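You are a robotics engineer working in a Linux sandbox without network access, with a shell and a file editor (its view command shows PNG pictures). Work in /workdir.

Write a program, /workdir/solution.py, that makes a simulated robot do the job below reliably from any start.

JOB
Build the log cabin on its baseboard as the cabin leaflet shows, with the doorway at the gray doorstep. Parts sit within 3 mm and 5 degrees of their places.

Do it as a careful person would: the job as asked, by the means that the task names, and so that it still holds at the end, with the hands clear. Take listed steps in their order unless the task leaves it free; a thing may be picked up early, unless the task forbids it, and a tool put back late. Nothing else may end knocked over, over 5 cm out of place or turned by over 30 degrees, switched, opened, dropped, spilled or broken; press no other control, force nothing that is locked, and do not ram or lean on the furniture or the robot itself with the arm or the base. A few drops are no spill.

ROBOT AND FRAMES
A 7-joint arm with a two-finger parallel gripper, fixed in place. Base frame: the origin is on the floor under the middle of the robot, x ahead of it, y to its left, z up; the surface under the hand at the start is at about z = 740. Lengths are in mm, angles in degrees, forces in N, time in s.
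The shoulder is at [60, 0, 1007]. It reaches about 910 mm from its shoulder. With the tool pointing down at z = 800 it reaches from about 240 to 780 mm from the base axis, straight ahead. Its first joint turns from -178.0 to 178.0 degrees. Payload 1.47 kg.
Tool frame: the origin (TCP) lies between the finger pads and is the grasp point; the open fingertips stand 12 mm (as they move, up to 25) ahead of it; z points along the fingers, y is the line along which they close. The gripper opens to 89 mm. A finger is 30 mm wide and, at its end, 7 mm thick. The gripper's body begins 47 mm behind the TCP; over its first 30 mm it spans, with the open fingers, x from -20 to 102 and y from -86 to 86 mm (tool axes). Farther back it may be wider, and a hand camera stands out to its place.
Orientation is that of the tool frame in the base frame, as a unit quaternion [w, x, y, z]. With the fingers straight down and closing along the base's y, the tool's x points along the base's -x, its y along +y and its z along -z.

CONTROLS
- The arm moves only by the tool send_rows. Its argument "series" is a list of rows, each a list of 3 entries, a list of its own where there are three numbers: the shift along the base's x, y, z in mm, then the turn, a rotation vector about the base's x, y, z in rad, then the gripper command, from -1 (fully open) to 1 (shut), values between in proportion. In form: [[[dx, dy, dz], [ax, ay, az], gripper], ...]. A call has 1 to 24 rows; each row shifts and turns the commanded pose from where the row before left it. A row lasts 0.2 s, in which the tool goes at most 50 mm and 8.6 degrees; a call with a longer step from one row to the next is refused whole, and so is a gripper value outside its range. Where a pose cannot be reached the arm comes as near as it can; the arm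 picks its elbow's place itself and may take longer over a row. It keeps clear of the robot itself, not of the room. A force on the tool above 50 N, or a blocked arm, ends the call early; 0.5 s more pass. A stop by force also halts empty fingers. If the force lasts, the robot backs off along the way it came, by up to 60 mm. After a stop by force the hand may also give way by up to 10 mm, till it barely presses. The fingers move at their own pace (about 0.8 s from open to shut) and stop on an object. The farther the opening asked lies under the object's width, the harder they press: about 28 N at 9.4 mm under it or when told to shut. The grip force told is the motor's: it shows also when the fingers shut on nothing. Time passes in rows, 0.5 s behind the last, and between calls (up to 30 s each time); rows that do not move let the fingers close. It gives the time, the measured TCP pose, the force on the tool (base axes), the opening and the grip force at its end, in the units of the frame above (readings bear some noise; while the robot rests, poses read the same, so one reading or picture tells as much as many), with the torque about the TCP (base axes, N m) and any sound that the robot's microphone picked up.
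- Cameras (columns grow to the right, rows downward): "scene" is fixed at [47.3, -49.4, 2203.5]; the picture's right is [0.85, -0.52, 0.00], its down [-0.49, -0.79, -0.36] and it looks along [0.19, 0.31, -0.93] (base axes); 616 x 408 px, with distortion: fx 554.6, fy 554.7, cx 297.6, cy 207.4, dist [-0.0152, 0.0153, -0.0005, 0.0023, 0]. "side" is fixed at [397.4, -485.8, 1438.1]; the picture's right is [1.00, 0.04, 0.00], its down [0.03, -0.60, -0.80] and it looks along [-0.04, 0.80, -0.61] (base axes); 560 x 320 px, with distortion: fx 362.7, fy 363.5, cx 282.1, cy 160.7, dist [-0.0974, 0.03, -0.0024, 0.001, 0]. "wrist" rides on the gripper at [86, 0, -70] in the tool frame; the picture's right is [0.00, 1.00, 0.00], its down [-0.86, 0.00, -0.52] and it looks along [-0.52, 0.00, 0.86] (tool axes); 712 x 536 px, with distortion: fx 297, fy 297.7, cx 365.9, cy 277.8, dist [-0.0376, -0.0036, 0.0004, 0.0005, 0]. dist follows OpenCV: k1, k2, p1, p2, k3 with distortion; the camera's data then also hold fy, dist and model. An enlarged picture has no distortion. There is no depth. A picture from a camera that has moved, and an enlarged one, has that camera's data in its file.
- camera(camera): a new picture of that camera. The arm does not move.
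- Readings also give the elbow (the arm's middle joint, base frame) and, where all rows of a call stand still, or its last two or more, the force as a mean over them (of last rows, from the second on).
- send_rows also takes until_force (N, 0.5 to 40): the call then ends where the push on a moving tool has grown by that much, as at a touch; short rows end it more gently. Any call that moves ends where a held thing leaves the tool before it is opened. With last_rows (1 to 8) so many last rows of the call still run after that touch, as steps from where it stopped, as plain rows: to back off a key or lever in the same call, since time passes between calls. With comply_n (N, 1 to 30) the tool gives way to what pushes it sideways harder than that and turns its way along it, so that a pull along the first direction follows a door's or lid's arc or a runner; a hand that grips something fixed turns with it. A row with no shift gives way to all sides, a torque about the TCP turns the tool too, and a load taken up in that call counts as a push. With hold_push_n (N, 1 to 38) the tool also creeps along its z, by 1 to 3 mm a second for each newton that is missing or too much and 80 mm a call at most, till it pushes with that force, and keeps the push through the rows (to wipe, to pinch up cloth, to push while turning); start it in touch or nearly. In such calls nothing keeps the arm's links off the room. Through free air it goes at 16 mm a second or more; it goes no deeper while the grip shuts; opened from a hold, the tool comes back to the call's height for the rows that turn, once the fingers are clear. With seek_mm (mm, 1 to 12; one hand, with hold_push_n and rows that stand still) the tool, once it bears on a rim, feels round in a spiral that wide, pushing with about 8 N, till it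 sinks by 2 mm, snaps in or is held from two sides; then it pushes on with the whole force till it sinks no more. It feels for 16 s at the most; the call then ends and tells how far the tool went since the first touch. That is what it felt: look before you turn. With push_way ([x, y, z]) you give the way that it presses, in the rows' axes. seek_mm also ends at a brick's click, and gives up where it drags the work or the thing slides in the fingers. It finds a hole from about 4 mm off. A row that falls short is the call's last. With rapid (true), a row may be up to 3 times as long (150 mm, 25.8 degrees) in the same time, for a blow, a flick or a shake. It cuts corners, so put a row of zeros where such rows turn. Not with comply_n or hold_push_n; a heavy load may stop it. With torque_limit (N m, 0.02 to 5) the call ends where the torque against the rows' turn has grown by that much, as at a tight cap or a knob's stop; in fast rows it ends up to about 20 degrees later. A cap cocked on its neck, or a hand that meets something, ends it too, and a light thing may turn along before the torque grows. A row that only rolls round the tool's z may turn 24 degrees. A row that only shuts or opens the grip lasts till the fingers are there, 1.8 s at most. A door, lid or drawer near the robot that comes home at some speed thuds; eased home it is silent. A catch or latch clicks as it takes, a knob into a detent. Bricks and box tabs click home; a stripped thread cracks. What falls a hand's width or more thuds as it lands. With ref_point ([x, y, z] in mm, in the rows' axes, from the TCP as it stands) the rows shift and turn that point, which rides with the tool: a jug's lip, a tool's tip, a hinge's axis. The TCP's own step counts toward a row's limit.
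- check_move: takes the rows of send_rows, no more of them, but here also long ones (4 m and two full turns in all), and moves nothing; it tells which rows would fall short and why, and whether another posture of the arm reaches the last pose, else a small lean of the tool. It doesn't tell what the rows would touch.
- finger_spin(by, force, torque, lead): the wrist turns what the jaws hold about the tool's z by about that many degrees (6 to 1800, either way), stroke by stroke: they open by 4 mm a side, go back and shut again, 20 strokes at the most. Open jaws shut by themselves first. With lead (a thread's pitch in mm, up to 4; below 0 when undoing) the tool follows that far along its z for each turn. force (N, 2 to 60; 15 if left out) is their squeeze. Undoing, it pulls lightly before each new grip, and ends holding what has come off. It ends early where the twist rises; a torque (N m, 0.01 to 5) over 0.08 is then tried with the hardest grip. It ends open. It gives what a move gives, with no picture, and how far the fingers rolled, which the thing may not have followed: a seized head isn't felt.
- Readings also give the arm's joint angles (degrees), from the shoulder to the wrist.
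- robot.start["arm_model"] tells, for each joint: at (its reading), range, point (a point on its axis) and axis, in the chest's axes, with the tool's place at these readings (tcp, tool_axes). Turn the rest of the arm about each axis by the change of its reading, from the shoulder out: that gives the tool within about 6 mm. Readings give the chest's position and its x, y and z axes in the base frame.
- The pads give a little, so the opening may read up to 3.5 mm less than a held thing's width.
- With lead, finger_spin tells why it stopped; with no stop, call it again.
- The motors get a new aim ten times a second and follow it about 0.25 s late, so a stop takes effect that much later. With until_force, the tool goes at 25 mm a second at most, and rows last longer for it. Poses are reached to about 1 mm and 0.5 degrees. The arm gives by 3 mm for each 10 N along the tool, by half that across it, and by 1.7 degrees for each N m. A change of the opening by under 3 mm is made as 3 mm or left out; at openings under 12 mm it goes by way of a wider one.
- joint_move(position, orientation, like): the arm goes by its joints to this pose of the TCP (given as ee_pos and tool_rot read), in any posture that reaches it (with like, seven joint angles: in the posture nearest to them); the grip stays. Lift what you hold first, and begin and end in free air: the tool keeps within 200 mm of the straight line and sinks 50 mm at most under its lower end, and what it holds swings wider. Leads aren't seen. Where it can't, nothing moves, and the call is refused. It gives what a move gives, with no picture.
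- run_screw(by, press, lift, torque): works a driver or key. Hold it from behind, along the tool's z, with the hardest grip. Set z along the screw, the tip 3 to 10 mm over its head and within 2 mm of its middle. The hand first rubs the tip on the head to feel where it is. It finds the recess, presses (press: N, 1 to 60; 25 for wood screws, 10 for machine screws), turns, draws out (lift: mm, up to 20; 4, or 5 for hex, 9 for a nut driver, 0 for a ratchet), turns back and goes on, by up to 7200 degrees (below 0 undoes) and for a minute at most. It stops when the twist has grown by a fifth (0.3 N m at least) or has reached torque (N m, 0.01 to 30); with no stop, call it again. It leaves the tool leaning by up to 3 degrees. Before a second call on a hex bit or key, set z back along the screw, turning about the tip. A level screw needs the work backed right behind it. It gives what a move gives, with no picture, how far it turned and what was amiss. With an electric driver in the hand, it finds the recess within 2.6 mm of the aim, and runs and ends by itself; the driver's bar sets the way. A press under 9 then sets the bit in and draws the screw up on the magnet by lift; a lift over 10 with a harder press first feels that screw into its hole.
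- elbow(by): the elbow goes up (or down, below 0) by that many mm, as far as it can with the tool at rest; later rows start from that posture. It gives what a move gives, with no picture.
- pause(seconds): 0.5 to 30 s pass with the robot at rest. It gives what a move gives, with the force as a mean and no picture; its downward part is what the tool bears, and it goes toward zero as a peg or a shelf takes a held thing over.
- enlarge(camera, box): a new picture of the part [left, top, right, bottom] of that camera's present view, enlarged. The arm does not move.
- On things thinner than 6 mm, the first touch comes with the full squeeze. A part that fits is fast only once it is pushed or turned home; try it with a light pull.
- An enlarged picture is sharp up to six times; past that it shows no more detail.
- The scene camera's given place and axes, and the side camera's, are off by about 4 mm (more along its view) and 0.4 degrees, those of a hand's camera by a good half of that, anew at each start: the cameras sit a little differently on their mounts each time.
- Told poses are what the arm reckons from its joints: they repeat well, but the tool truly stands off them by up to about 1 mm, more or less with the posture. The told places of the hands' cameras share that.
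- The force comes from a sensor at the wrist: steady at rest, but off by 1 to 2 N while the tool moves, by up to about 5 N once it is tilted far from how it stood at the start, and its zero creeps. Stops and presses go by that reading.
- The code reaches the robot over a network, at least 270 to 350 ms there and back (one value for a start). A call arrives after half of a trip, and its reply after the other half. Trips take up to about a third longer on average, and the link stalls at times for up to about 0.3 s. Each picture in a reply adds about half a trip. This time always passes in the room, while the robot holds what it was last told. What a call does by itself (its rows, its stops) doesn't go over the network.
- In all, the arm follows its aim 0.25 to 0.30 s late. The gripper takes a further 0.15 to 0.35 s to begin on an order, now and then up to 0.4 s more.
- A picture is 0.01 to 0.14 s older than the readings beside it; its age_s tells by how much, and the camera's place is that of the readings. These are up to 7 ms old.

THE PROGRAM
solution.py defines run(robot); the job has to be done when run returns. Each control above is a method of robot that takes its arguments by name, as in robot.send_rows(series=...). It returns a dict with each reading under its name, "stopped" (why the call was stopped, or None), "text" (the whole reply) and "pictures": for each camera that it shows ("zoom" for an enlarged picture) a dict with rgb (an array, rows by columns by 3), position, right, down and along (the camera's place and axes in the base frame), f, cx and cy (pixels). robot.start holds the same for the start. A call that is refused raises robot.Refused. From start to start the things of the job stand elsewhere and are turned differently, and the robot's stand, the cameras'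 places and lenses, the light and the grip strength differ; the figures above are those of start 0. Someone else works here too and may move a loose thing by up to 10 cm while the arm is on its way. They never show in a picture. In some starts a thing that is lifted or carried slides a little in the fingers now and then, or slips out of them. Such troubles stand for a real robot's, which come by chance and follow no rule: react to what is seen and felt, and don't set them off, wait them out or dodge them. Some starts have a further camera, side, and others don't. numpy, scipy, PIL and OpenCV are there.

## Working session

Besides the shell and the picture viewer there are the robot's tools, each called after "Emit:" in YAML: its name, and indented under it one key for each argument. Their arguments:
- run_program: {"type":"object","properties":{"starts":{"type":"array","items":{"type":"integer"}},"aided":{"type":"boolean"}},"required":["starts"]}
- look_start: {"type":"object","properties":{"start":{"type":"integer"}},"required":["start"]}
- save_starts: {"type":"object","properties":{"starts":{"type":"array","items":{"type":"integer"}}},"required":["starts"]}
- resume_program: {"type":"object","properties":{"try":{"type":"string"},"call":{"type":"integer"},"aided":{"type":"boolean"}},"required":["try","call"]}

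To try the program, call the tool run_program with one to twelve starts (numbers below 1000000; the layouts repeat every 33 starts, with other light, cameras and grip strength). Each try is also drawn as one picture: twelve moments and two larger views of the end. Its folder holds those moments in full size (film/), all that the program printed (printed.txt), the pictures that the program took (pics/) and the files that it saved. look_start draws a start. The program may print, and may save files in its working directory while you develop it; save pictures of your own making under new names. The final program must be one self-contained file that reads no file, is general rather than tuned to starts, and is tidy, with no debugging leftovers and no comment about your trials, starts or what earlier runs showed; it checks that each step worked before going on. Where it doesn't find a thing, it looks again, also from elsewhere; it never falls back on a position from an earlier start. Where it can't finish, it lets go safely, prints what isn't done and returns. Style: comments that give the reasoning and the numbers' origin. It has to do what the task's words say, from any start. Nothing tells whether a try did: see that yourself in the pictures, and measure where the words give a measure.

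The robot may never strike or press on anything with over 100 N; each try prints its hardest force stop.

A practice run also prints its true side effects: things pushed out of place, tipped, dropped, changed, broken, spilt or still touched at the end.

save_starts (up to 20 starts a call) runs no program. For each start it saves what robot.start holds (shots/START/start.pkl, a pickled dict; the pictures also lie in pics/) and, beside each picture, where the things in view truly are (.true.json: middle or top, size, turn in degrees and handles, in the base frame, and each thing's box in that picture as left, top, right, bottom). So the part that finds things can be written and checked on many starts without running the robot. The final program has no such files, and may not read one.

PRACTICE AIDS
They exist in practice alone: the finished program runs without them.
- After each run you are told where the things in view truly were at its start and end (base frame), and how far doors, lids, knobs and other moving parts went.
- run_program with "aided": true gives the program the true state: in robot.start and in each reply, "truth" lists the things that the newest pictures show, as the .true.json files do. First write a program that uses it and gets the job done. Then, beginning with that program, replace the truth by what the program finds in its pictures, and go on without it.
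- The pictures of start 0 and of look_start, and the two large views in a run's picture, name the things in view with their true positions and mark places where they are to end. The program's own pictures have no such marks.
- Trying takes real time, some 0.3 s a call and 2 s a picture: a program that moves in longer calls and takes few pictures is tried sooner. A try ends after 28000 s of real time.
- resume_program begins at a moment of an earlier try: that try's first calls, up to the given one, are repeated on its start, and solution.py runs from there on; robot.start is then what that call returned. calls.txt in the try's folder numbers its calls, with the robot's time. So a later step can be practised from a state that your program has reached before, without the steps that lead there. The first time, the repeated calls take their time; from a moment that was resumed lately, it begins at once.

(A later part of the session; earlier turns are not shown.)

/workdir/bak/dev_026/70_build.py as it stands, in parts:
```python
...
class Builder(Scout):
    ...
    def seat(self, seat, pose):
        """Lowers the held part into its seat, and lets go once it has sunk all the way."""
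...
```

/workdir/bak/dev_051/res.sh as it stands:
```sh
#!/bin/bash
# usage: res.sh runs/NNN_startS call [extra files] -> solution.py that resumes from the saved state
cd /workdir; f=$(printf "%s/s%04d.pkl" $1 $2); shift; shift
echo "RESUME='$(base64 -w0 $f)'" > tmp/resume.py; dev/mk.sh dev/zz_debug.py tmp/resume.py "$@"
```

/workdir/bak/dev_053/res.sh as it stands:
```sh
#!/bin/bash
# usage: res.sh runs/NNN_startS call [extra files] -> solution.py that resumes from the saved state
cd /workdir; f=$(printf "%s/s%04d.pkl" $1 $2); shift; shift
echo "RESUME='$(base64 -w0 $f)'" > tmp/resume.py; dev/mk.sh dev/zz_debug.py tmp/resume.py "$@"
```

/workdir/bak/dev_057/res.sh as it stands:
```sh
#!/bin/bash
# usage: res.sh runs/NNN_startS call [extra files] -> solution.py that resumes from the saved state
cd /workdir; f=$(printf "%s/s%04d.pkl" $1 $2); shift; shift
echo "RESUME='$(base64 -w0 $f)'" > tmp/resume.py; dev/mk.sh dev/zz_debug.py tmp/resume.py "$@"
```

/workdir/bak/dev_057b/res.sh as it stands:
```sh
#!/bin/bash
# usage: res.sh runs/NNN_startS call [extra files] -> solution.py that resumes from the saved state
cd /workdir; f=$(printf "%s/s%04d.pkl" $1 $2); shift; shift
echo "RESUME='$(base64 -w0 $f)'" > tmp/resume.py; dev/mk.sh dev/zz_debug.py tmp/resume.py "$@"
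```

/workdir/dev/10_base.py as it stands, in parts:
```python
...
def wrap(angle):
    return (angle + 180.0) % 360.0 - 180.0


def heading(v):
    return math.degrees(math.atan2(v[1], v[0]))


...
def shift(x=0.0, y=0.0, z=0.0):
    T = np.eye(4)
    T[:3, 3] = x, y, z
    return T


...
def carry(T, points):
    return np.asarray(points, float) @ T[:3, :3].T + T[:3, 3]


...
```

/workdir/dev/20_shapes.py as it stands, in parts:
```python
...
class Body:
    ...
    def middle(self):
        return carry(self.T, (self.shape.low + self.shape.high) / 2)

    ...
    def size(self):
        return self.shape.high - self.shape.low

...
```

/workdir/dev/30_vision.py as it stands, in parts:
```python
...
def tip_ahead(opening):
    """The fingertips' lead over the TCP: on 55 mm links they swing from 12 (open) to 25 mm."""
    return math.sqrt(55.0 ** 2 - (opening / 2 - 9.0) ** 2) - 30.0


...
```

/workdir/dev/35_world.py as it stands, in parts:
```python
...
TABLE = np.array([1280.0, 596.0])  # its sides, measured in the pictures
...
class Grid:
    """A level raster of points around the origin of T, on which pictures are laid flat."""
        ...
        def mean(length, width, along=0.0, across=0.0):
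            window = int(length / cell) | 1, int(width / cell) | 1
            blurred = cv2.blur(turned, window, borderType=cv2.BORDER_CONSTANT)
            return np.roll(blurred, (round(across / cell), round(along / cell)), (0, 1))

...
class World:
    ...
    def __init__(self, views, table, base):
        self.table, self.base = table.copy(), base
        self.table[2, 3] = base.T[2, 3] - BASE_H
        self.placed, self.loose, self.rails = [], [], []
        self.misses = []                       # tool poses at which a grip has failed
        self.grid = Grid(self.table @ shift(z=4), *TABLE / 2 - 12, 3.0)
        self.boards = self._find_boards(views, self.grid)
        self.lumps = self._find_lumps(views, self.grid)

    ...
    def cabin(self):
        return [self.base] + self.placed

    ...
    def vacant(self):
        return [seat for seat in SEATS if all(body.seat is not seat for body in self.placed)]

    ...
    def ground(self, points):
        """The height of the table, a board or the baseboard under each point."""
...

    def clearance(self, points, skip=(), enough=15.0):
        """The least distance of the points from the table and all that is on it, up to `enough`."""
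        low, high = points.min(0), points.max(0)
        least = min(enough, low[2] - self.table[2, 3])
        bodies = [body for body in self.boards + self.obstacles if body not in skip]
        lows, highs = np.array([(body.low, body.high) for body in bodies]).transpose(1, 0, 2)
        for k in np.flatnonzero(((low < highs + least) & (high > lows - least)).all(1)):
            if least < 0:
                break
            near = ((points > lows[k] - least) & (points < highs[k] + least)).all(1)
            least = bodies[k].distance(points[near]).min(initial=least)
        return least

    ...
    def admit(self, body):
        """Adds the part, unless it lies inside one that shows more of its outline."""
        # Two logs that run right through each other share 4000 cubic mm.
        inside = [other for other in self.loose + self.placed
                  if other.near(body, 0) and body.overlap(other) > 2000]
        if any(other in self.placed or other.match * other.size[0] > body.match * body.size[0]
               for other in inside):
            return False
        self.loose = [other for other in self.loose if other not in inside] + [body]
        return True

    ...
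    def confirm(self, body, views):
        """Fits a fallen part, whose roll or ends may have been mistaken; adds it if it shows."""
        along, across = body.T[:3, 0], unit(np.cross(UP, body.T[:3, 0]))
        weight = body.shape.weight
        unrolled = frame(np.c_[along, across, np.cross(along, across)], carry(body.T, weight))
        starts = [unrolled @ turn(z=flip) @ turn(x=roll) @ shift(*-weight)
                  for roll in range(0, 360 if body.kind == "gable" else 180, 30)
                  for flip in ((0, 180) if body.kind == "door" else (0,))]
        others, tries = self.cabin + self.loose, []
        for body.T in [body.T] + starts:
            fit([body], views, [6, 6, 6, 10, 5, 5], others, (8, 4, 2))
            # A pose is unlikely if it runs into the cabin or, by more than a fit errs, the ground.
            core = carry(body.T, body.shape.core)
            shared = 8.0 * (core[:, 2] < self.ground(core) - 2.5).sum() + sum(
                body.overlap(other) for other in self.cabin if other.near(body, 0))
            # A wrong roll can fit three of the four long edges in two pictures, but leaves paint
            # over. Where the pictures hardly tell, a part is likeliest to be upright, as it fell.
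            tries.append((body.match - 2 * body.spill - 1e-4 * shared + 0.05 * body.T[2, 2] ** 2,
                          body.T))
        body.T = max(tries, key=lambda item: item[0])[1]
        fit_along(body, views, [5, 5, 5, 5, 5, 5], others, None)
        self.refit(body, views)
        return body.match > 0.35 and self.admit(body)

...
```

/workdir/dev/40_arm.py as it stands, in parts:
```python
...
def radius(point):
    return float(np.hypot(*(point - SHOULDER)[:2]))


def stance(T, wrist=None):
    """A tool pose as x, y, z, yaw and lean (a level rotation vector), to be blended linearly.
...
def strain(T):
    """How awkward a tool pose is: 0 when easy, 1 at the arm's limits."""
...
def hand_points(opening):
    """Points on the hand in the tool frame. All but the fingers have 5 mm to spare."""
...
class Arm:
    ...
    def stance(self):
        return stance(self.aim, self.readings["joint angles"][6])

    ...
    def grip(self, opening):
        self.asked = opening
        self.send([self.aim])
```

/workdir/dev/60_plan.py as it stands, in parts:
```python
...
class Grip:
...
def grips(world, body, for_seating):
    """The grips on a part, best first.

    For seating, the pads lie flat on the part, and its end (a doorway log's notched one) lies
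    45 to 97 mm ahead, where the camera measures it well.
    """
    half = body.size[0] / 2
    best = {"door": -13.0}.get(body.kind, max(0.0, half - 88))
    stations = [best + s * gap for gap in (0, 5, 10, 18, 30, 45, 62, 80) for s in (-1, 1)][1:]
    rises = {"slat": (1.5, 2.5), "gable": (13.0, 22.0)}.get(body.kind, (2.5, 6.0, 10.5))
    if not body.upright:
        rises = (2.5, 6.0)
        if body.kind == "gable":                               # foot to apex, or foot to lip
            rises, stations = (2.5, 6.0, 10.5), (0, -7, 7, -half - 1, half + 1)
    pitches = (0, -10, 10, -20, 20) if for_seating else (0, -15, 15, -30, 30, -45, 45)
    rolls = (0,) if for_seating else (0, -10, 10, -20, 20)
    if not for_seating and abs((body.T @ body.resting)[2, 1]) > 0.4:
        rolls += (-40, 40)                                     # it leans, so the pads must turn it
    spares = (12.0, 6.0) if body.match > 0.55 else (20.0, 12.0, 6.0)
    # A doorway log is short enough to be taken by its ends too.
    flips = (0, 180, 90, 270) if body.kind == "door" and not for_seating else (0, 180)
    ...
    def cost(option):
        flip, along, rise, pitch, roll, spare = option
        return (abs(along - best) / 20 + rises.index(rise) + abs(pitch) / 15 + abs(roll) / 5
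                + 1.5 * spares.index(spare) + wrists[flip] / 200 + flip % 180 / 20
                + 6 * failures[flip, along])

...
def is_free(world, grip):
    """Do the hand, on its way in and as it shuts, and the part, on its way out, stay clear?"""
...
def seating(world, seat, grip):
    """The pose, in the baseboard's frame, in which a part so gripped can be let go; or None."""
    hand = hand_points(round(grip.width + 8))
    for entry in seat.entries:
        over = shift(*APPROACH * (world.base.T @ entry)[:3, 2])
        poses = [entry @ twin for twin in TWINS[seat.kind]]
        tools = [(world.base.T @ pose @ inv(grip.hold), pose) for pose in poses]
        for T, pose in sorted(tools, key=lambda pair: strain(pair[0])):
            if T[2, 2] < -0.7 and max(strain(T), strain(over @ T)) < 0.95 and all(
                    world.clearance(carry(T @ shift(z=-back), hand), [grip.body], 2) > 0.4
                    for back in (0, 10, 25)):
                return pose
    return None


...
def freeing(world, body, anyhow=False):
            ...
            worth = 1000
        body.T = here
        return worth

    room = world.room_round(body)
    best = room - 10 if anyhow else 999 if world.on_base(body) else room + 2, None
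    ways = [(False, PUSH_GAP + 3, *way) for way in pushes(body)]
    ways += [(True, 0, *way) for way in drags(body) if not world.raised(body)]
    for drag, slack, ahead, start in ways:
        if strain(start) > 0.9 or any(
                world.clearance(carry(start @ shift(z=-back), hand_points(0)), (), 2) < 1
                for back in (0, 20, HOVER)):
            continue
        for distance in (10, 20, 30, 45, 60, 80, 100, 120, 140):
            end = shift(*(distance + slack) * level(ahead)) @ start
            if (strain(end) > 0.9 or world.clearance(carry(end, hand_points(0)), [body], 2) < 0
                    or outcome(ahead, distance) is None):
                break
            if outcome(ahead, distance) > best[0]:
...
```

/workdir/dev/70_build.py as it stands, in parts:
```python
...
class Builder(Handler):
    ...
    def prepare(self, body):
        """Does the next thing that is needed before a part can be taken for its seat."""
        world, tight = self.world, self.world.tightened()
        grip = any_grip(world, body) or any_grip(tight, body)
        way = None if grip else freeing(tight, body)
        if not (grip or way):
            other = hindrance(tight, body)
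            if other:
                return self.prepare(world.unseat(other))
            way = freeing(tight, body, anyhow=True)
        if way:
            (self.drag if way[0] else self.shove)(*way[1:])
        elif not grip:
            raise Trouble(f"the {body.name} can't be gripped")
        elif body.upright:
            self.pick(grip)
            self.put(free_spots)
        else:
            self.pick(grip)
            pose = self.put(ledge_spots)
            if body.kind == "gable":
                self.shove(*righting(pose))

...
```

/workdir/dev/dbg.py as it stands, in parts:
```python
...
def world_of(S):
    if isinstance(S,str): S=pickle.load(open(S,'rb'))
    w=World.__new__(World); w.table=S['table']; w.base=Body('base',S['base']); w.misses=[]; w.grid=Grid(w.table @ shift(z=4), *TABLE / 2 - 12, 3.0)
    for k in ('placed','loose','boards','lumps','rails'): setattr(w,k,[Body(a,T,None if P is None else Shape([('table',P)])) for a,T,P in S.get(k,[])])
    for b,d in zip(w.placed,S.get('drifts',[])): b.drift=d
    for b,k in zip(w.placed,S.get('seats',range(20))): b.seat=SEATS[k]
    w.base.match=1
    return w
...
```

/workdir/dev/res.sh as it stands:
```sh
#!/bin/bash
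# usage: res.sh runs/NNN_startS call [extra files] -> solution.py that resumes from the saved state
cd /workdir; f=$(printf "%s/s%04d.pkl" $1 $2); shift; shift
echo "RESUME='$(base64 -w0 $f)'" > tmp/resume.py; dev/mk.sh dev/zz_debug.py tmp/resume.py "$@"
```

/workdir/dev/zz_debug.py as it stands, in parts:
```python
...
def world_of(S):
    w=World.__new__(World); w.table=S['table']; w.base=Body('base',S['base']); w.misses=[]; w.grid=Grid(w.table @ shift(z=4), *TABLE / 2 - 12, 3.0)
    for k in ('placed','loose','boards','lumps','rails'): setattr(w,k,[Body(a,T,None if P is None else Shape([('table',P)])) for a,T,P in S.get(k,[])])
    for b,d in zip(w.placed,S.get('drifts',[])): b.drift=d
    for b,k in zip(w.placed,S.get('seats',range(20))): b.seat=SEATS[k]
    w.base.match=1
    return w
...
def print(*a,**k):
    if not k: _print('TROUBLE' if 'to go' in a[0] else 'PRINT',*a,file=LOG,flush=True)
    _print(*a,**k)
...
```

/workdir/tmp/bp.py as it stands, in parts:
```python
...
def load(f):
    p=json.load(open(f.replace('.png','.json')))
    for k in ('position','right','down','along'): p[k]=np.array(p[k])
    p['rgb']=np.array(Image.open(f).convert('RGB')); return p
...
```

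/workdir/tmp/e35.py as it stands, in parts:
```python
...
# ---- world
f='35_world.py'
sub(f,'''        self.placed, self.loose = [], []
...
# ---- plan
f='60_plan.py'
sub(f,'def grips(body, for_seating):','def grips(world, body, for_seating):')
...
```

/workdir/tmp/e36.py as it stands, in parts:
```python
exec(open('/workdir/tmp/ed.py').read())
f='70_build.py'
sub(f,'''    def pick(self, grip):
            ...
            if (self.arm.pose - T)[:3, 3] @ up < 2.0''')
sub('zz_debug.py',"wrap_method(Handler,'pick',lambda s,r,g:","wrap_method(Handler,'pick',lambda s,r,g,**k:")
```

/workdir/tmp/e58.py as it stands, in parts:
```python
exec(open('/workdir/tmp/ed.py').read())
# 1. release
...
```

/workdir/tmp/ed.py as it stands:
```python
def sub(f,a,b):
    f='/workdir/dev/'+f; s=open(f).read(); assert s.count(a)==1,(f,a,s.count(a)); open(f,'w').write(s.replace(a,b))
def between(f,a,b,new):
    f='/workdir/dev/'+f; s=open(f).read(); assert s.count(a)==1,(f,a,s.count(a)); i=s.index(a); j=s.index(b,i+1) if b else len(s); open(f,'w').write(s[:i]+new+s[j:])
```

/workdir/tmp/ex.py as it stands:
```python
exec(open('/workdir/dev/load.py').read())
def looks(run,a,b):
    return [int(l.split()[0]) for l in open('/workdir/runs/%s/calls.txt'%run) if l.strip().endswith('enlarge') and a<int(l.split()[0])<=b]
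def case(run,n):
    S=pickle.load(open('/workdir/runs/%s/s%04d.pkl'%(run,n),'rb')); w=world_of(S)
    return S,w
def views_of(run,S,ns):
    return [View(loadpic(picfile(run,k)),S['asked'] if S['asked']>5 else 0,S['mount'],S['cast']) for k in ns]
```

```bash
cd /workdir; cat > tmp/e59.py <<'E'
exec(open('/workdir/tmp/ed.py').read())
sub('60_plan.py','''    if not body.upright:
        rises = (2.5, 6.0)
''','''    if body.kind == "slat" and body.low[2] > world.ground(body.middle[None])[0] + 5:
        rises = (-0.5, *rises)     # on the rails there is room to take it by its whole thickness
    if not body.upright:
        rises = (2.5, 6.0)
''')
sub('60_plan.py','''    hand = hand_points(round(grip.width + 8))
    for entry in seat.entries:
''','''    def cost(T):
        # Of two easy ways, the one with less turning of the hand has the shorter carry.
        return max(0.6, strain(T)) + abs(stance(T)[3] - stance(grip.T)[3]) / 1000

    hand = hand_points(round(grip.width + 8))
    for entry in seat.entries:
''')
sub('60_plan.py','key=lambda pair: strain(pair[0])','key=lambda pair: cost(pair[0])')
sub('60_plan.py','''    for drag, slack, ahead, start in ways:
        if strain(start) > 0.9 or any(
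''','''    # A way along which the part has failed to budge isn't tried again.
    for spot, dragged, way in world.shoves:
        if math.dist(spot, body.middle) < 6:
            ways = [w for w in ways if w[0] != dragged or abs(wrap(w[2] - way)) > 20]
    for drag, slack, ahead, start in ways:
        if strain(start) > 0.9 or any(
''')
sub('70_build.py','''            (self.drag if way[0] else self.shove)(*way[1:])
''','''            drag, start, end = way
            world.shoves.append((body.middle, drag, heading((end - start)[:3, 3])))
            (self.drag if drag else self.shove)(start, end)
''')
sub('35_world.py','''        self.grid = Grid(self.table @ shift(z=4), *TABLE / 2 - 12, 3.0)
''','''        self.shoves = []                       # where a part lay, if it was dragged, and which way
        self.grid = Grid(self.table @ shift(z=4), *TABLE / 2 - 12, 3.0)
''')
sub('35_world.py','''    def clearance(self, points''','''    def sunken(self, body):
        """The share of a part that would lie under the ground by more than a fit errs."""
        core = carry(body.T, body.shape.core)
        return (core[:, 2] < self.ground(core) - 2.5).mean()

    def clearance(self, points''')
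sub('35_world.py','''        """Adds the part, unless it lies inside one that shows more of its outline."""
''','''        """Adds the part, unless it lies in the ground or in one that shows more of its outline."""
''')
sub('35_world.py','''        if any(other in self.placed or other.match * other.size[0] > body.match * body.size[0]
               for other in inside):
''','''        if self.sunken(body) > 0.3 or any(
                other in self.placed or other.match * other.size[0] > body.match * body.size[0]
                for other in inside):
''')
sub('35_world.py','''            # A pose is unlikely if it runs into the cabin or, by more than a fit errs, the ground.
            core = carry(body.T, body.shape.core)
            shared = 8.0 * (core[:, 2] < self.ground(core) - 2.5).sum() + sum(
''','''            # A pose is unlikely if it runs into the ground or the cabin.
            shared = 8.0 * len(body.shape.core) * self.sunken(body) + sum(
''')
sub('zz_debug.py',"w.misses=[];","w.misses=[]; w.shoves=[];")
E
python3 tmp/e59.py; cat tmp/t5.py; cat dev/load.py; cat dev/mk.sh
```

```text
exec(open('/workdir/tmp/ex.py').read())
import glob
for d in sorted(glob.glob('runs/05[57]_start*')):
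    out=[]
    for f in sorted(glob.glob(d+'/s0*.pkl')):
        S=pickle.load(open(f,'rb'))
        if len(S['placed'])==18:
            w=world_of(S); bs=[x for x in w.loose if x.kind=='slat']
            g=next((g for g in grips(w,bs[0],True) if is_free(w,g)),None) if bs else None
            p=g and seating(w,w.vacant[0],g)
            if p is not None:
                T=w.base.T@p@inv(g.hold)
                print(d[-3:],[(7,10,13,17,21,26,31,36)[k] for k,e in enumerate(w.vacant[0].entries) if np.allclose(e[:3,3],p[:3,3])],round(stance(T)[3]-stance(g.T)[3]),end=' | ')
            break
import glob as _g
for _f in sorted(_g.glob('/workdir/dev/[0-9][0-9]_*.py'))+['/workdir/dev/dbg.py']: exec(compile(open(_f).read(),_f,'exec'))
#!/bin/bash
# usage: mk.sh [extra files] -> solution.py
cd /workdir && cat dev/[0-9][0-9]_*.py "$@" > solution.py
```

```bash
cd /workdir; sed -i "s/w.misses=\[\];/w.misses=[]; w.shoves=[];/" dev/dbg.py; grep -c shoves dev/dbg.py; cat > tmp/t7.py <<'E'
exec(open('/workdir/tmp/ex.py').read())
import glob
for d in sorted(glob.glob('runs/05[57]_start*')):
    seen=set(); print(d[-3:],end=' ')
    for f in sorted(glob.glob(d+'/s0*.pkl')):
        S=pickle.load(open(f,'rb')); n=len(S['placed'])
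        if n>=16 and n<20 and n not in seen:
            seen.add(n)
            w=world_of(S); w.shoves=[]; bs=sorted([x for x in w.loose if x.kind=='slat'],key=lambda b:radius(b.middle))
            if not bs or w.vacant[0].kind!='slat': continue
            for g in grips(w,bs[0],True):
                p=seating(w,w.vacant[0],g) if is_free(w,g) else None
                if p is not None:
                    T=w.base.T@p@inv(g.hold)
                    rise=carry(inv(g.body.T@g.body.resting)@g.T,[0,0,tip_ahead(g.width)])[2]+3
                    cl=w.clearance(carry(T,hand_points(round(g.width+8))),[g.body],8)
                    print('less',[(7,10,13,17,21,26,31,36)[k] for k,e in enumerate(w.vacant[0].entries) if np.allclose(e[:3,3],p[:3,3])][0],'rise %.1f cl %.1f rot %4d st %.2f'%(rise,cl,round(stance(T)[3]-stance(g.T)[3]),strain(T)),end=' | ')
                    break
    print()
E
time python3 tmp/t7.py
```

```text
1
124 less 13 rise -0.5 cl 8.0 rot    2 st 0.60 | less 7 rise -0.5 cl 8.0 rot    2 st 0.00 | less 10 rise -0.5 cl 2.2 rot    2 st 0.42 | less 7 rise -0.5 cl 3.3 rot    2 st 0.00 | 
125 less 7 rise -0.5 cl 8.0 rot    0 st 0.00 | less 7 rise -0.5 cl 8.0 rot    0 st 0.25 | less 7 rise -0.5 cl 0.5 rot    0 st 0.00 | less 7 rise -0.5 cl 3.2 rot    0 st 0.00 | 
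126 less 17 rise -0.5 cl 8.0 rot    4 st 0.55 | less 7 rise -0.5 cl 8.0 rot    4 st 0.00 | less 13 rise -0.5 cl 4.2 rot    4 st 0.47 | less 7 rise -0.5 cl 2.9 rot    4 st 0.00 | 
127 less 7 rise -0.5 cl 8.0 rot   -3 st 0.01 | less 7 rise -0.5 cl 8.0 rot   -3 st 0.09 | less 10 rise -0.5 cl 1.9 rot   -3 st 0.03 | less 7 rise -0.5 cl 3.0 rot   -3 st 0.07 | 
128 less 7 rise -0.5 cl 8.0 rot   -1 st 0.00 | less 7 rise -0.5 cl 8.0 rot   -1 st 0.38 | less 10 rise -0.5 cl 2.2 rot   -1 st 0.00 | less 7 rise -0.5 cl 2.4 rot   -1 st 0.08 | 
129 less 7 rise -0.5 cl 8.0 rot   -4 st 0.37 | less 7 rise -0.5 cl 8.0 rot   -4 st 0.07 | less 10 rise -0.5 cl 2.2 rot   -4 st 0.01 | 
130 less 17 rise -0.5 cl 8.0 rot    4 st 0.64 | less 7 rise -0.5 cl 8.0 rot    4 st 0.00 | less 13 rise -0.5 cl 3.1 rot    4 st 0.55 | less 7 rise -0.5 cl 2.7 rot    4 st 0.00 | 
131 less 17 rise -0.5 cl 8.0 rot    3 st 0.58 | less 7 rise -0.5 cl 8.0 rot    3 st 0.00 | less 13 rise -0.5 cl 3.4 rot    3 st 0.50 | less 7 rise -0.5 cl 3.4 rot    3 st 0.00 | 
132 less 7 rise -0.5 cl 8.0 rot  -16 st 0.12 | less 7 rise -0.5 cl 8.0 rot  -16 st 0.23 | less 7 rise -0.5 cl 0.6 rot  -16 st 0.14 | less 7 rise -0.5 cl 3.4 rot  -16 st 0.19 | 
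133 less 7 rise -0.5 cl 8.0 rot    1 st 0.36 | less 7 rise -0.5 cl 8.0 rot    1 st 0.00 | less 10 rise -0.5 cl 2.2 rot    1 st 0.00 | less 7 rise -0.5 cl 3.1 rot    1 st 0.00 | 
134 less 7 rise -0.5 cl 8.0 rot   -5 st 0.09 | less 7 rise -0.5 cl 8.0 rot   -5 st 0.21 | less 10 rise -0.5 cl 1.9 rot   -5 st 0.12 | less 7 rise -0.5 cl 2.9 rot   -5 st 0.17 | 
135 less 7 rise -0.5 cl 8.0 rot   -2 st 0.47 | less 7 rise -0.5 cl 8.0 rot   -3 st 0.04 | less 10 rise -0.5 cl 1.7 rot   -3 st 0.00 | less 7 rise -0.5 cl 3.0 rot   -3 st 0.02 | 
136 less 7 rise -0.5 cl 8.0 rot    4 st 0.00 | less 7 rise -0.5 cl 8.0 rot    4 st 0.00 | less 10 rise -0.5 cl 2.1 rot    4 st 0.00 | less 7 rise -0.5 cl 2.8 rot    4 st 0.00 | 
137 less 7 rise -0.5 cl 8.0 rot   -4 st 0.50 | less 7 rise -0.5 cl 8.0 rot   -4 st 0.00 | less 10 rise -0.5 cl 2.1 rot   -4 st 0.00 | less 7 rise -0.5 cl 3.0 rot   -4 st 0.00 | 
138 less 13 rise -0.5 cl 8.0 rot    2 st 0.30 | 
139 less 7 rise -0.5 cl 8.0 rot  -16 st 0.00 | less 7 rise -0.5 cl 8.0 rot  165 st 0.94 | less 7 rise -0.5 cl 0.9 rot  -16 st 0.00 | less 7 rise -0.5 cl 2.8 rot  -15 st 0.65 | 
140 less 7 rise -0.5 cl 8.0 rot   -3 st 0.00 | less 7 rise -0.5 cl 8.0 rot   -4 st 0.00 | less 10 rise -0.5 cl 2.0 rot   -4 st 0.00 | less 7 rise -0.5 cl 2.7 rot   -4 st 0.00 | 
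141 less 7 rise -0.5 cl 8.0 rot   -6 st 0.00 | less 7 rise -0.5 cl 8.0 rot   -6 st 0.00 | less 10 rise -0.5 cl 2.2 rot   -6 st 0.00 | 
142 less 7 rise -0.5 cl 8.0 rot    0 st 0.00 | less 7 rise -0.5 cl 8.0 rot    0 st 0.00 | less 7 rise -0.5 cl 1.1 rot   -1 st 0.00 | 
143 less 7 rise -0.5 cl 8.0 rot    3 st 0.00 | less 7 rise -0.5 cl 8.0 rot    3 st 0.42 | less 7 rise -0.5 cl 0.6 rot    3 st 0.00 | less 7 rise -0.5 cl 2.8 rot    3 st 0.14 | 
144 less 7 rise -0.5 cl 8.0 rot    0 st 0.00 | less 7 rise -0.5 cl 8.0 rot    0 st 0.00 | less 7 rise -0.5 cl 0.5 rot    0 st 0.00 | less 7 rise -0.5 cl 2.9 rot    0 st 0.00 | 
145 less 7 rise -0.5 cl 8.0 rot    4 st 0.00 | less 7 rise -0.5 cl 8.0 rot    4 st 0.00 | less 10 rise -0.5 cl 2.0 rot    4 st 0.00 | less 7 rise -0.5 cl 3.0 rot    4 st 0.00 | 
146 less 21 rise -0.5 cl 8.0 rot    2 st 0.35 | less 7 rise -0.5 cl 8.0 rot    2 st 0.00 | less 17 rise -0.5 cl 6.2 rot    2 st 0.28 | less 7 rise -0.5 cl 3.1 rot    2 st 0.00 | 
147 
real	0m3.516s
user	0m3.340s
sys	0m0.177s
```

```bash
cd /workdir; cat > tmp/e60.py <<'E'
exec(open('/workdir/tmp/ed.py').read())
sub('60_plan.py','''    hand = hand_points(round(grip.width + 8))
    for entry in seat.entries:
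''','''    # The slats already on the roof are known less exactly than the walls.
    hand, gap = hand_points(round(grip.width + 8)), 1.5 if seat.kind == "slat" else 0.4
    for entry in seat.entries:
''')
sub('60_plan.py','[grip.body], 2) > 0.4\n','[grip.body], 2) > gap\n')
E
python3 tmp/e60.py; python3 tmp/t7.py | awk -F'|' '{print $3, $4}' | sort | uniq -c | sort -rn | head -30; for r in 055_start126 057_start141 057_start142 057_start147 057_start138; do echo $r; grep -n -E "fetch.*slat|SLIP" runs/$r/log.txt | head -12 | cut -c1-120; done
```

```text
      2  
      1  less 17 rise -0.5 cl 6.2 rot    2 st 0.28   less 7 rise -0.5 cl 3.1 rot    2 st 0.00 
      1  less 13 rise -0.5 cl 4.2 rot    4 st 0.47   less 7 rise -0.5 cl 2.9 rot    4 st 0.00 
      1  less 13 rise -0.5 cl 3.4 rot    3 st 0.50   less 7 rise -0.5 cl 3.4 rot    3 st 0.00 
      1  less 13 rise -0.5 cl 3.1 rot    4 st 0.55   less 7 rise -0.5 cl 2.7 rot    4 st 0.00 
      1  less 10 rise -0.5 cl 3.0 rot   -1 st 0.00   
      1  less 10 rise -0.5 cl 2.8 rot  -16 st 0.00   less 7 rise -0.5 cl 2.8 rot  -15 st 0.65 
      1  less 10 rise -0.5 cl 2.4 rot  -16 st 0.14   less 7 rise -0.5 cl 3.4 rot  -16 st 0.19 
      1  less 10 rise -0.5 cl 2.4 rot    3 st 0.00   less 7 rise -0.5 cl 2.8 rot    3 st 0.14 
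      1  less 10 rise -0.5 cl 2.4 rot    0 st 0.00   less 7 rise -0.5 cl 2.9 rot    0 st 0.00 
      1  less 10 rise -0.5 cl 2.2 rot   -6 st 0.00   
      1  less 10 rise -0.5 cl 2.2 rot   -4 st 0.01   
      1  less 10 rise -0.5 cl 2.2 rot   -1 st 0.00   less 7 rise -0.5 cl 2.4 rot   -1 st 0.08 
      1  less 10 rise -0.5 cl 2.2 rot    2 st 0.42   less 7 rise -0.5 cl 3.3 rot    2 st 0.00 
      1  less 10 rise -0.5 cl 2.2 rot    1 st 0.00   less 7 rise -0.5 cl 3.1 rot    1 st 0.00 
      1  less 10 rise -0.5 cl 2.2 rot    0 st 0.00   less 7 rise -0.5 cl 3.2 rot    0 st 0.00 
      1  less 10 rise -0.5 cl 2.1 rot   -4 st 0.00   less 7 rise -0.5 cl 3.0 rot   -4 st 0.00 
      1  less 10 rise -0.5 cl 2.1 rot    4 st 0.00   less 7 rise -0.5 cl 2.8 rot    4 st 0.00 
      1  less 10 rise -0.5 cl 2.0 rot   -4 st 0.00   less 7 rise -0.5 cl 2.7 rot   -4 st 0.00 
      1  less 10 rise -0.5 cl 2.0 rot    4 st 0.00   less 7 rise -0.5 cl 3.0 rot    4 st 0.00 
      1  less 10 rise -0.5 cl 1.9 rot   -5 st 0.12   less 7 rise -0.5 cl 2.9 rot   -5 st 0.17 
      1  less 10 rise -0.5 cl 1.9 rot   -3 st 0.03   less 7 rise -0.5 cl 3.0 rot   -3 st 0.07 
      1  less 10 rise -0.5 cl 1.7 rot   -3 st 0.00   less 7 rise -0.5 cl 3.0 rot   -3 st 0.02 
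055_start126
67:   SLIP at [163.5 443.1 788.5] t 714.5 since grip 2.9 opening 0.0
87:   SLIP at [274.1 531.6 864.6] t 863.3 since grip 6.2 opening 0.0
128:703 fetch lower back roof slat
131:   SLIP at [451.6 130.1 833.4] t 1296.0 since grip 3.5 opening 0.0
135:753 fetch lower back roof slat
138:765 fetch lower back roof slat
144:800 fetch lower front roof slat
150:832 fetch upper back roof slat
154:   SLIP at [411.8 306.5 909.8] t 1529.6 since grip 6.2 opening 0.0
158:883 fetch upper back roof slat
161:896 fetch upper back roof slat
167:926 fetch upper front roof slat
057_start141
104:622 fetch lower back roof slat
110:654 fetch lower front roof slat
116:687 fetch upper back roof slat
120:   SLIP at [526.2  41.4 957.2] t 1310.3 since grip 6.3 opening 0.0
124:742 fetch upper back roof slat
127:756 fetch upper back roof slat
130:771 fetch upper back roof slat
147:821 fetch upper back roof slat
152:905 fetch upper back roof slat
163:1038 fetch upper back roof slat
170:1117 fetch lower back roof slat
186:1195 fetch lower back roof slat
057_start142
102:592 fetch lower back roof slat
108:625 fetch lower front roof slat
112:   SLIP at [420.7  33.5 904.2] t 1101.7 since grip 7.4 opening 0.0
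119:682 fetch lower front roof slat
121:689 fetch lower front roof slat
124:704 fetch lower front roof slat
130:724 fetch lower front roof slat
133:740 fetch lower front roof slat
136:757 fetch lower front roof slat
139:773 fetch lower front roof slat
142:788 fetch lower front roof slat
146:811 fetch lower front roof slat
057_start147
24:   SLIP at [527.8 150.7 838. ] t 316.3 since grip 6.0 opening 0.0
39:   SLIP at [486.8 246.2 850.1] t 495.4 since grip 6.4 opening 0.0
77:   SLIP at [223.8 648.3 845.8] t 881.2 since grip 6.4 opening 0.0
204:1220 fetch lower back roof slat
215:1272 fetch lower front roof slat
219:   SLIP at [306.6 439.5 936.1] t 2410.2 since grip 10.2 opening 0.0
226:1365 fetch lower front roof slat
228:1372 fetch lower front roof slat
236:1417 fetch upper back roof slat
242:1449 fetch upper front roof slat
249:1523 fetch upper front roof slat
255:1602 fetch upper front roof slat
057_start138
41:   SLIP at [274.4 481.8 842.5] t 430.2 since grip 5.2 opening 0.0
75:   SLIP at [293.4 419.6 844.8] t 746.6 since grip 4.9 opening 0.0
112:   SLIP at [231.8 672.3 826.3] t 1092.5 since grip 3.4 opening 0.0
143:831 fetch lower back roof slat
147:   SLIP at [503.7 172.4 919.8] t 1425.2 since grip 6.3 opening 0.0
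151:898 fetch lower back roof slat
154:911 fetch lower back roof slat
159:973 fetch lower back roof slat
164:1039 fetch lower back roof slat
170:1069 fetch lower front roof slat
176:1100 fetch upper back roof slat
182:1133 fetch upper front roof slat
```

```bash
cd /workdir; dev/res.sh runs/057_start142 625; python3 -c "import ast;ast.parse(open('solution.py').read())"
```

```text
(no output)
```

Emit:
resume_program:
  try: "runs/057_start142"
  call: 625

```text
start 142: the program ran to its end; ended at 1466 s after 236 calls; force stops 0; side effects: none; picture: runs/058_start142/film.png
truly, at the start (base frame, mm): cabin baseboard middle [500.0, 122.0, 755.0], turned -85.0 degrees; end wall log middle [314.0, 550.0, 759.0], turned -94.0 degrees; end wall log middle [316.0, 346.0, 759.0], turned -91.0 degrees; doorway log middle [466.0, 307.0, 759.0], turned -1.0 degrees; doorway log middle [566.0, 305.0, 759.0], turned -1.0 degrees; long wall log middle [453.0, 457.0, 759.0], turned -91.0 degrees; end wall log middle [365.0, 532.0, 759.0], turned 75.0 degrees; end wall log middle [361.0, 345.0, 759.0], turned -91.0 degrees; doorway log middle [374.0, -322.0, 759.0], turned 9.0 degrees; doorway log middle [569.0, -310.0, 759.0], turned 93.0 degrees; long wall log middle [498.0, 456.0, 759.0], turned -91.0 degrees; end wall log middle [408.0, 490.0, 759.0], turned -91.0 degrees; end wall log middle [406.0, 345.0, 759.0], turned -91.0 degrees; long wall log middle [543.0, 456.0, 759.0], turned -91.0 degrees; long wall log middle [588.0, 455.0, 759.0], turned -91.0 degrees; cabin gable middle [532.0, -137.0, 775.0], turned -85.0 degrees
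truly, at the end (base frame, mm): cabin baseboard middle [500.0, 122.0, 755.0], turned -85.0 degrees; end wall log middle [501.0, 198.0, 809.0], turned -175.0 degrees; end wall log middle [501.0, 198.0, 771.0], turned -175.0 degrees; doorway log middle [475.0, 62.0, 780.0], turned 94.0 degrees; doorway log middle [464.0, 176.0, 800.0], turned -85.0 degrees; long wall log middle [546.0, 126.0, 780.0], turned 95.0 degrees; end wall log middle [514.0, 46.0, 809.0], turned 5.0 degrees; end wall log middle [515.0, 47.0, 771.0], turned -175.0 degrees; doorway log middle [464.0, 176.0, 780.0], turned -86.0 degrees; doorway log middle [475.0, 62.0, 800.0], turned 95.0 degrees; long wall log middle [546.0, 125.0, 800.0], turned 95.0 degrees; end wall log middle [515.0, 47.0, 790.0], turned -175.0 degrees; end wall log middle [501.0, 198.0, 790.0], turned -175.0 degrees; long wall log middle [545.0, 125.0, 819.0], turned 95.0 degrees; long wall log middle [470.0, 119.0, 819.0], turned 95.0 degrees; cabin gable middle [502.0, 198.0, 845.0], turned 5.0 degrees
With 3 parts to go: stopped in row 4: the held thing left the tool; the commanded pose is now the measured one.
```

```bash
cd /workdir; cut -c1-200 runs/058_start142/log.txt; ls runs/058_start142/pics/*_zoom.png | sort -t/ -k4 -n | tail -1
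```

```text
625 fetch lower front roof slat
632  examine slat [ 368.3 -167.8  760.7] yaw 95.4 pitch -0.0 roll -0.0 m 0.58
641  pick slat [ 368.2 -168.1  760.7] yaw 95.3 pitch -0.0 roll -0.0 m 0.77 hold [-12.   0.  21.] lean 0 open 44.6 -> 32.8
644  line_up dhold [0.42, 0.35, -0.03, -0.01, -0.07, 0.11] m 0.75 dbase [-0.35, -0.24, -0.05] m 0.65
   ! 645 send_rows stopped in row 4: the held thing left the tool; the commanded pose is now the measured one [0.7, -1.6, 0.1]
   SLIP at [443.2 104.3 907. ] t 1102.2 since grip 9.5 opening 0.0
TROUBLE With 3 parts to go: stopped in row 4: the held thing left the tool; the commanded pose is now the measured one.
646  stock: missing {'slat': 1} surplus {}
   unwind 650 [77.1, -17.9, -120.5, 85.2, -15.2, 85.7, 10.5] [-51.9, 10.7, -2.2, 85.3, 0.3, 84.1, -0.3] clock: 1114.8
ee_pos: [372.8, -428.5, 1080.0]
tool_rot: [0.0
702  stock done: missing {} surplus {} ['slat [448.8 112.9 846.3] yaw 94.6 pitch -0.0 roll 168.2 m 0.70']
702 fetch lower front roof slat
709  examine slat [448.9 113.  845.8] yaw 94.6 pitch -0.1 roll 168.3 m 0.71
718  pick slat [449.2 112.8 845.8] yaw 94.4 pitch -0.1 roll 168.3 m 0.75 hold [-12.   0.  21.] lean 12 open 44.6 -> 32.8
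721  line_up dhold [1.09, 0.45, -0.41, -0.0, 0.64, 0.11] m 0.75 dbase [-0.09, 0.0, 0.08] m 0.71
   h -0.2 False
733 == lower front roof slat off 0.61 [ 1.8  0.3  0.1  1.4 -0.3 -0.1] m 0.77 t 1256
741  shove [472.9  -4.6 868.6] [472.2   3.1 868.6]
747 == lower front roof slat off 0.43 [ 1.2  0.3 -0.   1.4 -0.2 -0.1] m 0.77 t 1281
747 fetch upper back roof slat
754 == lower back roof slat off 0.28 [-0.5  0.5 -0.1  1.4 -0.1 -0.2] m 0.79 t 1291
760 == lower front roof slat off 0.44 [ 1.2  0.  -0.5  1.4 -0.3 -0.1] m 0.77 t 1298
760 fetch upper back roof slat
766  examine slat [ 425.  -162.5  760.7] yaw 95.4 pitch -0.0 roll -0.0 m 0.60
775  pick slat [ 425.  -162.8  760.7] yaw 95.3 pitch -0.0 roll -0.0 m 0.75 hold [-12.   0.  21.] lean 0 open 44.6 -> 33.1
778  line_up dhold [0.15, 0.42, -0.55, -0.0, 0.99, 0.05] m 0.77 dbase [-0.33, 0.42, -0.2] m 0.74
   h -0.2 False
791 == upper back roof slat off 0.23 [-0.3 -0.3  0.6  0.1 -0.2 -0. ] m 0.73 t 1352
791 fetch upper front roof slat
797  examine slat [ 481.9 -157.2  760.7] yaw 95.4 pitch -0.0 roll -0.0 m 0.58
806  pick slat [ 481.5 -157.3  760.7] yaw 95.7 pitch -0.0 roll -0.0 m 0.75 hold [-12.   0.  21.] lean 0 open 44.6 -> 32.8
809  line_up dhold [0.57, 0.25, -0.01, -0.01, -0.3, 0.2] m 0.74 dbase [-0.66, 0.42, 0.09] m 0.77
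   h 0.7 False
821 == upper front roof slat off 0.30 [ 0.3  0.5 -0.1  1.5 -0.3  0.1] m 0.74 t 1404
821 fetch nothing
827 == lower back roof slat off 0.23 [-0.5  0.4 -0.2  1.1 -0.1 -0.1] m 0.79 t 1413
833 == lower front roof slat off 0.55 [ 1.6 -0.4  0.   1.9  0.1  0.2] m 0.78 t 1420
842  shove [472.7  -4.4 868.6] [472.1   3.2 868.6]
848 == lower front roof slat off 0.29 [ 0.4  0.2 -0.1  1.4 -0.2 -0.2] m 0.79 t 1447
854 == upper back roof slat off 0.39 [-0.2 -0.8  0.8  1.8 -0.1 -0.1] m 0.71 t 1456
860 == upper front roof slat off 0.35 [ 0.2  0.7  0.2  1.7 -0.2 -0.1] m 0.74 t 1464
undone []
END
runs/058_start142/pics/923_zoom.png
```

```bash
cd /workdir; awk 'length>100{print FILENAME": "FNR}' dev/[0-9][0-9]_*.py; cp -r dev bak/dev_059; dev/mk.sh dev/zz_debug.py; python3 -c "import ast;ast.parse(open('solution.py').read())"; grep -c "^RESUME='" solution.py
```

```text
0
```

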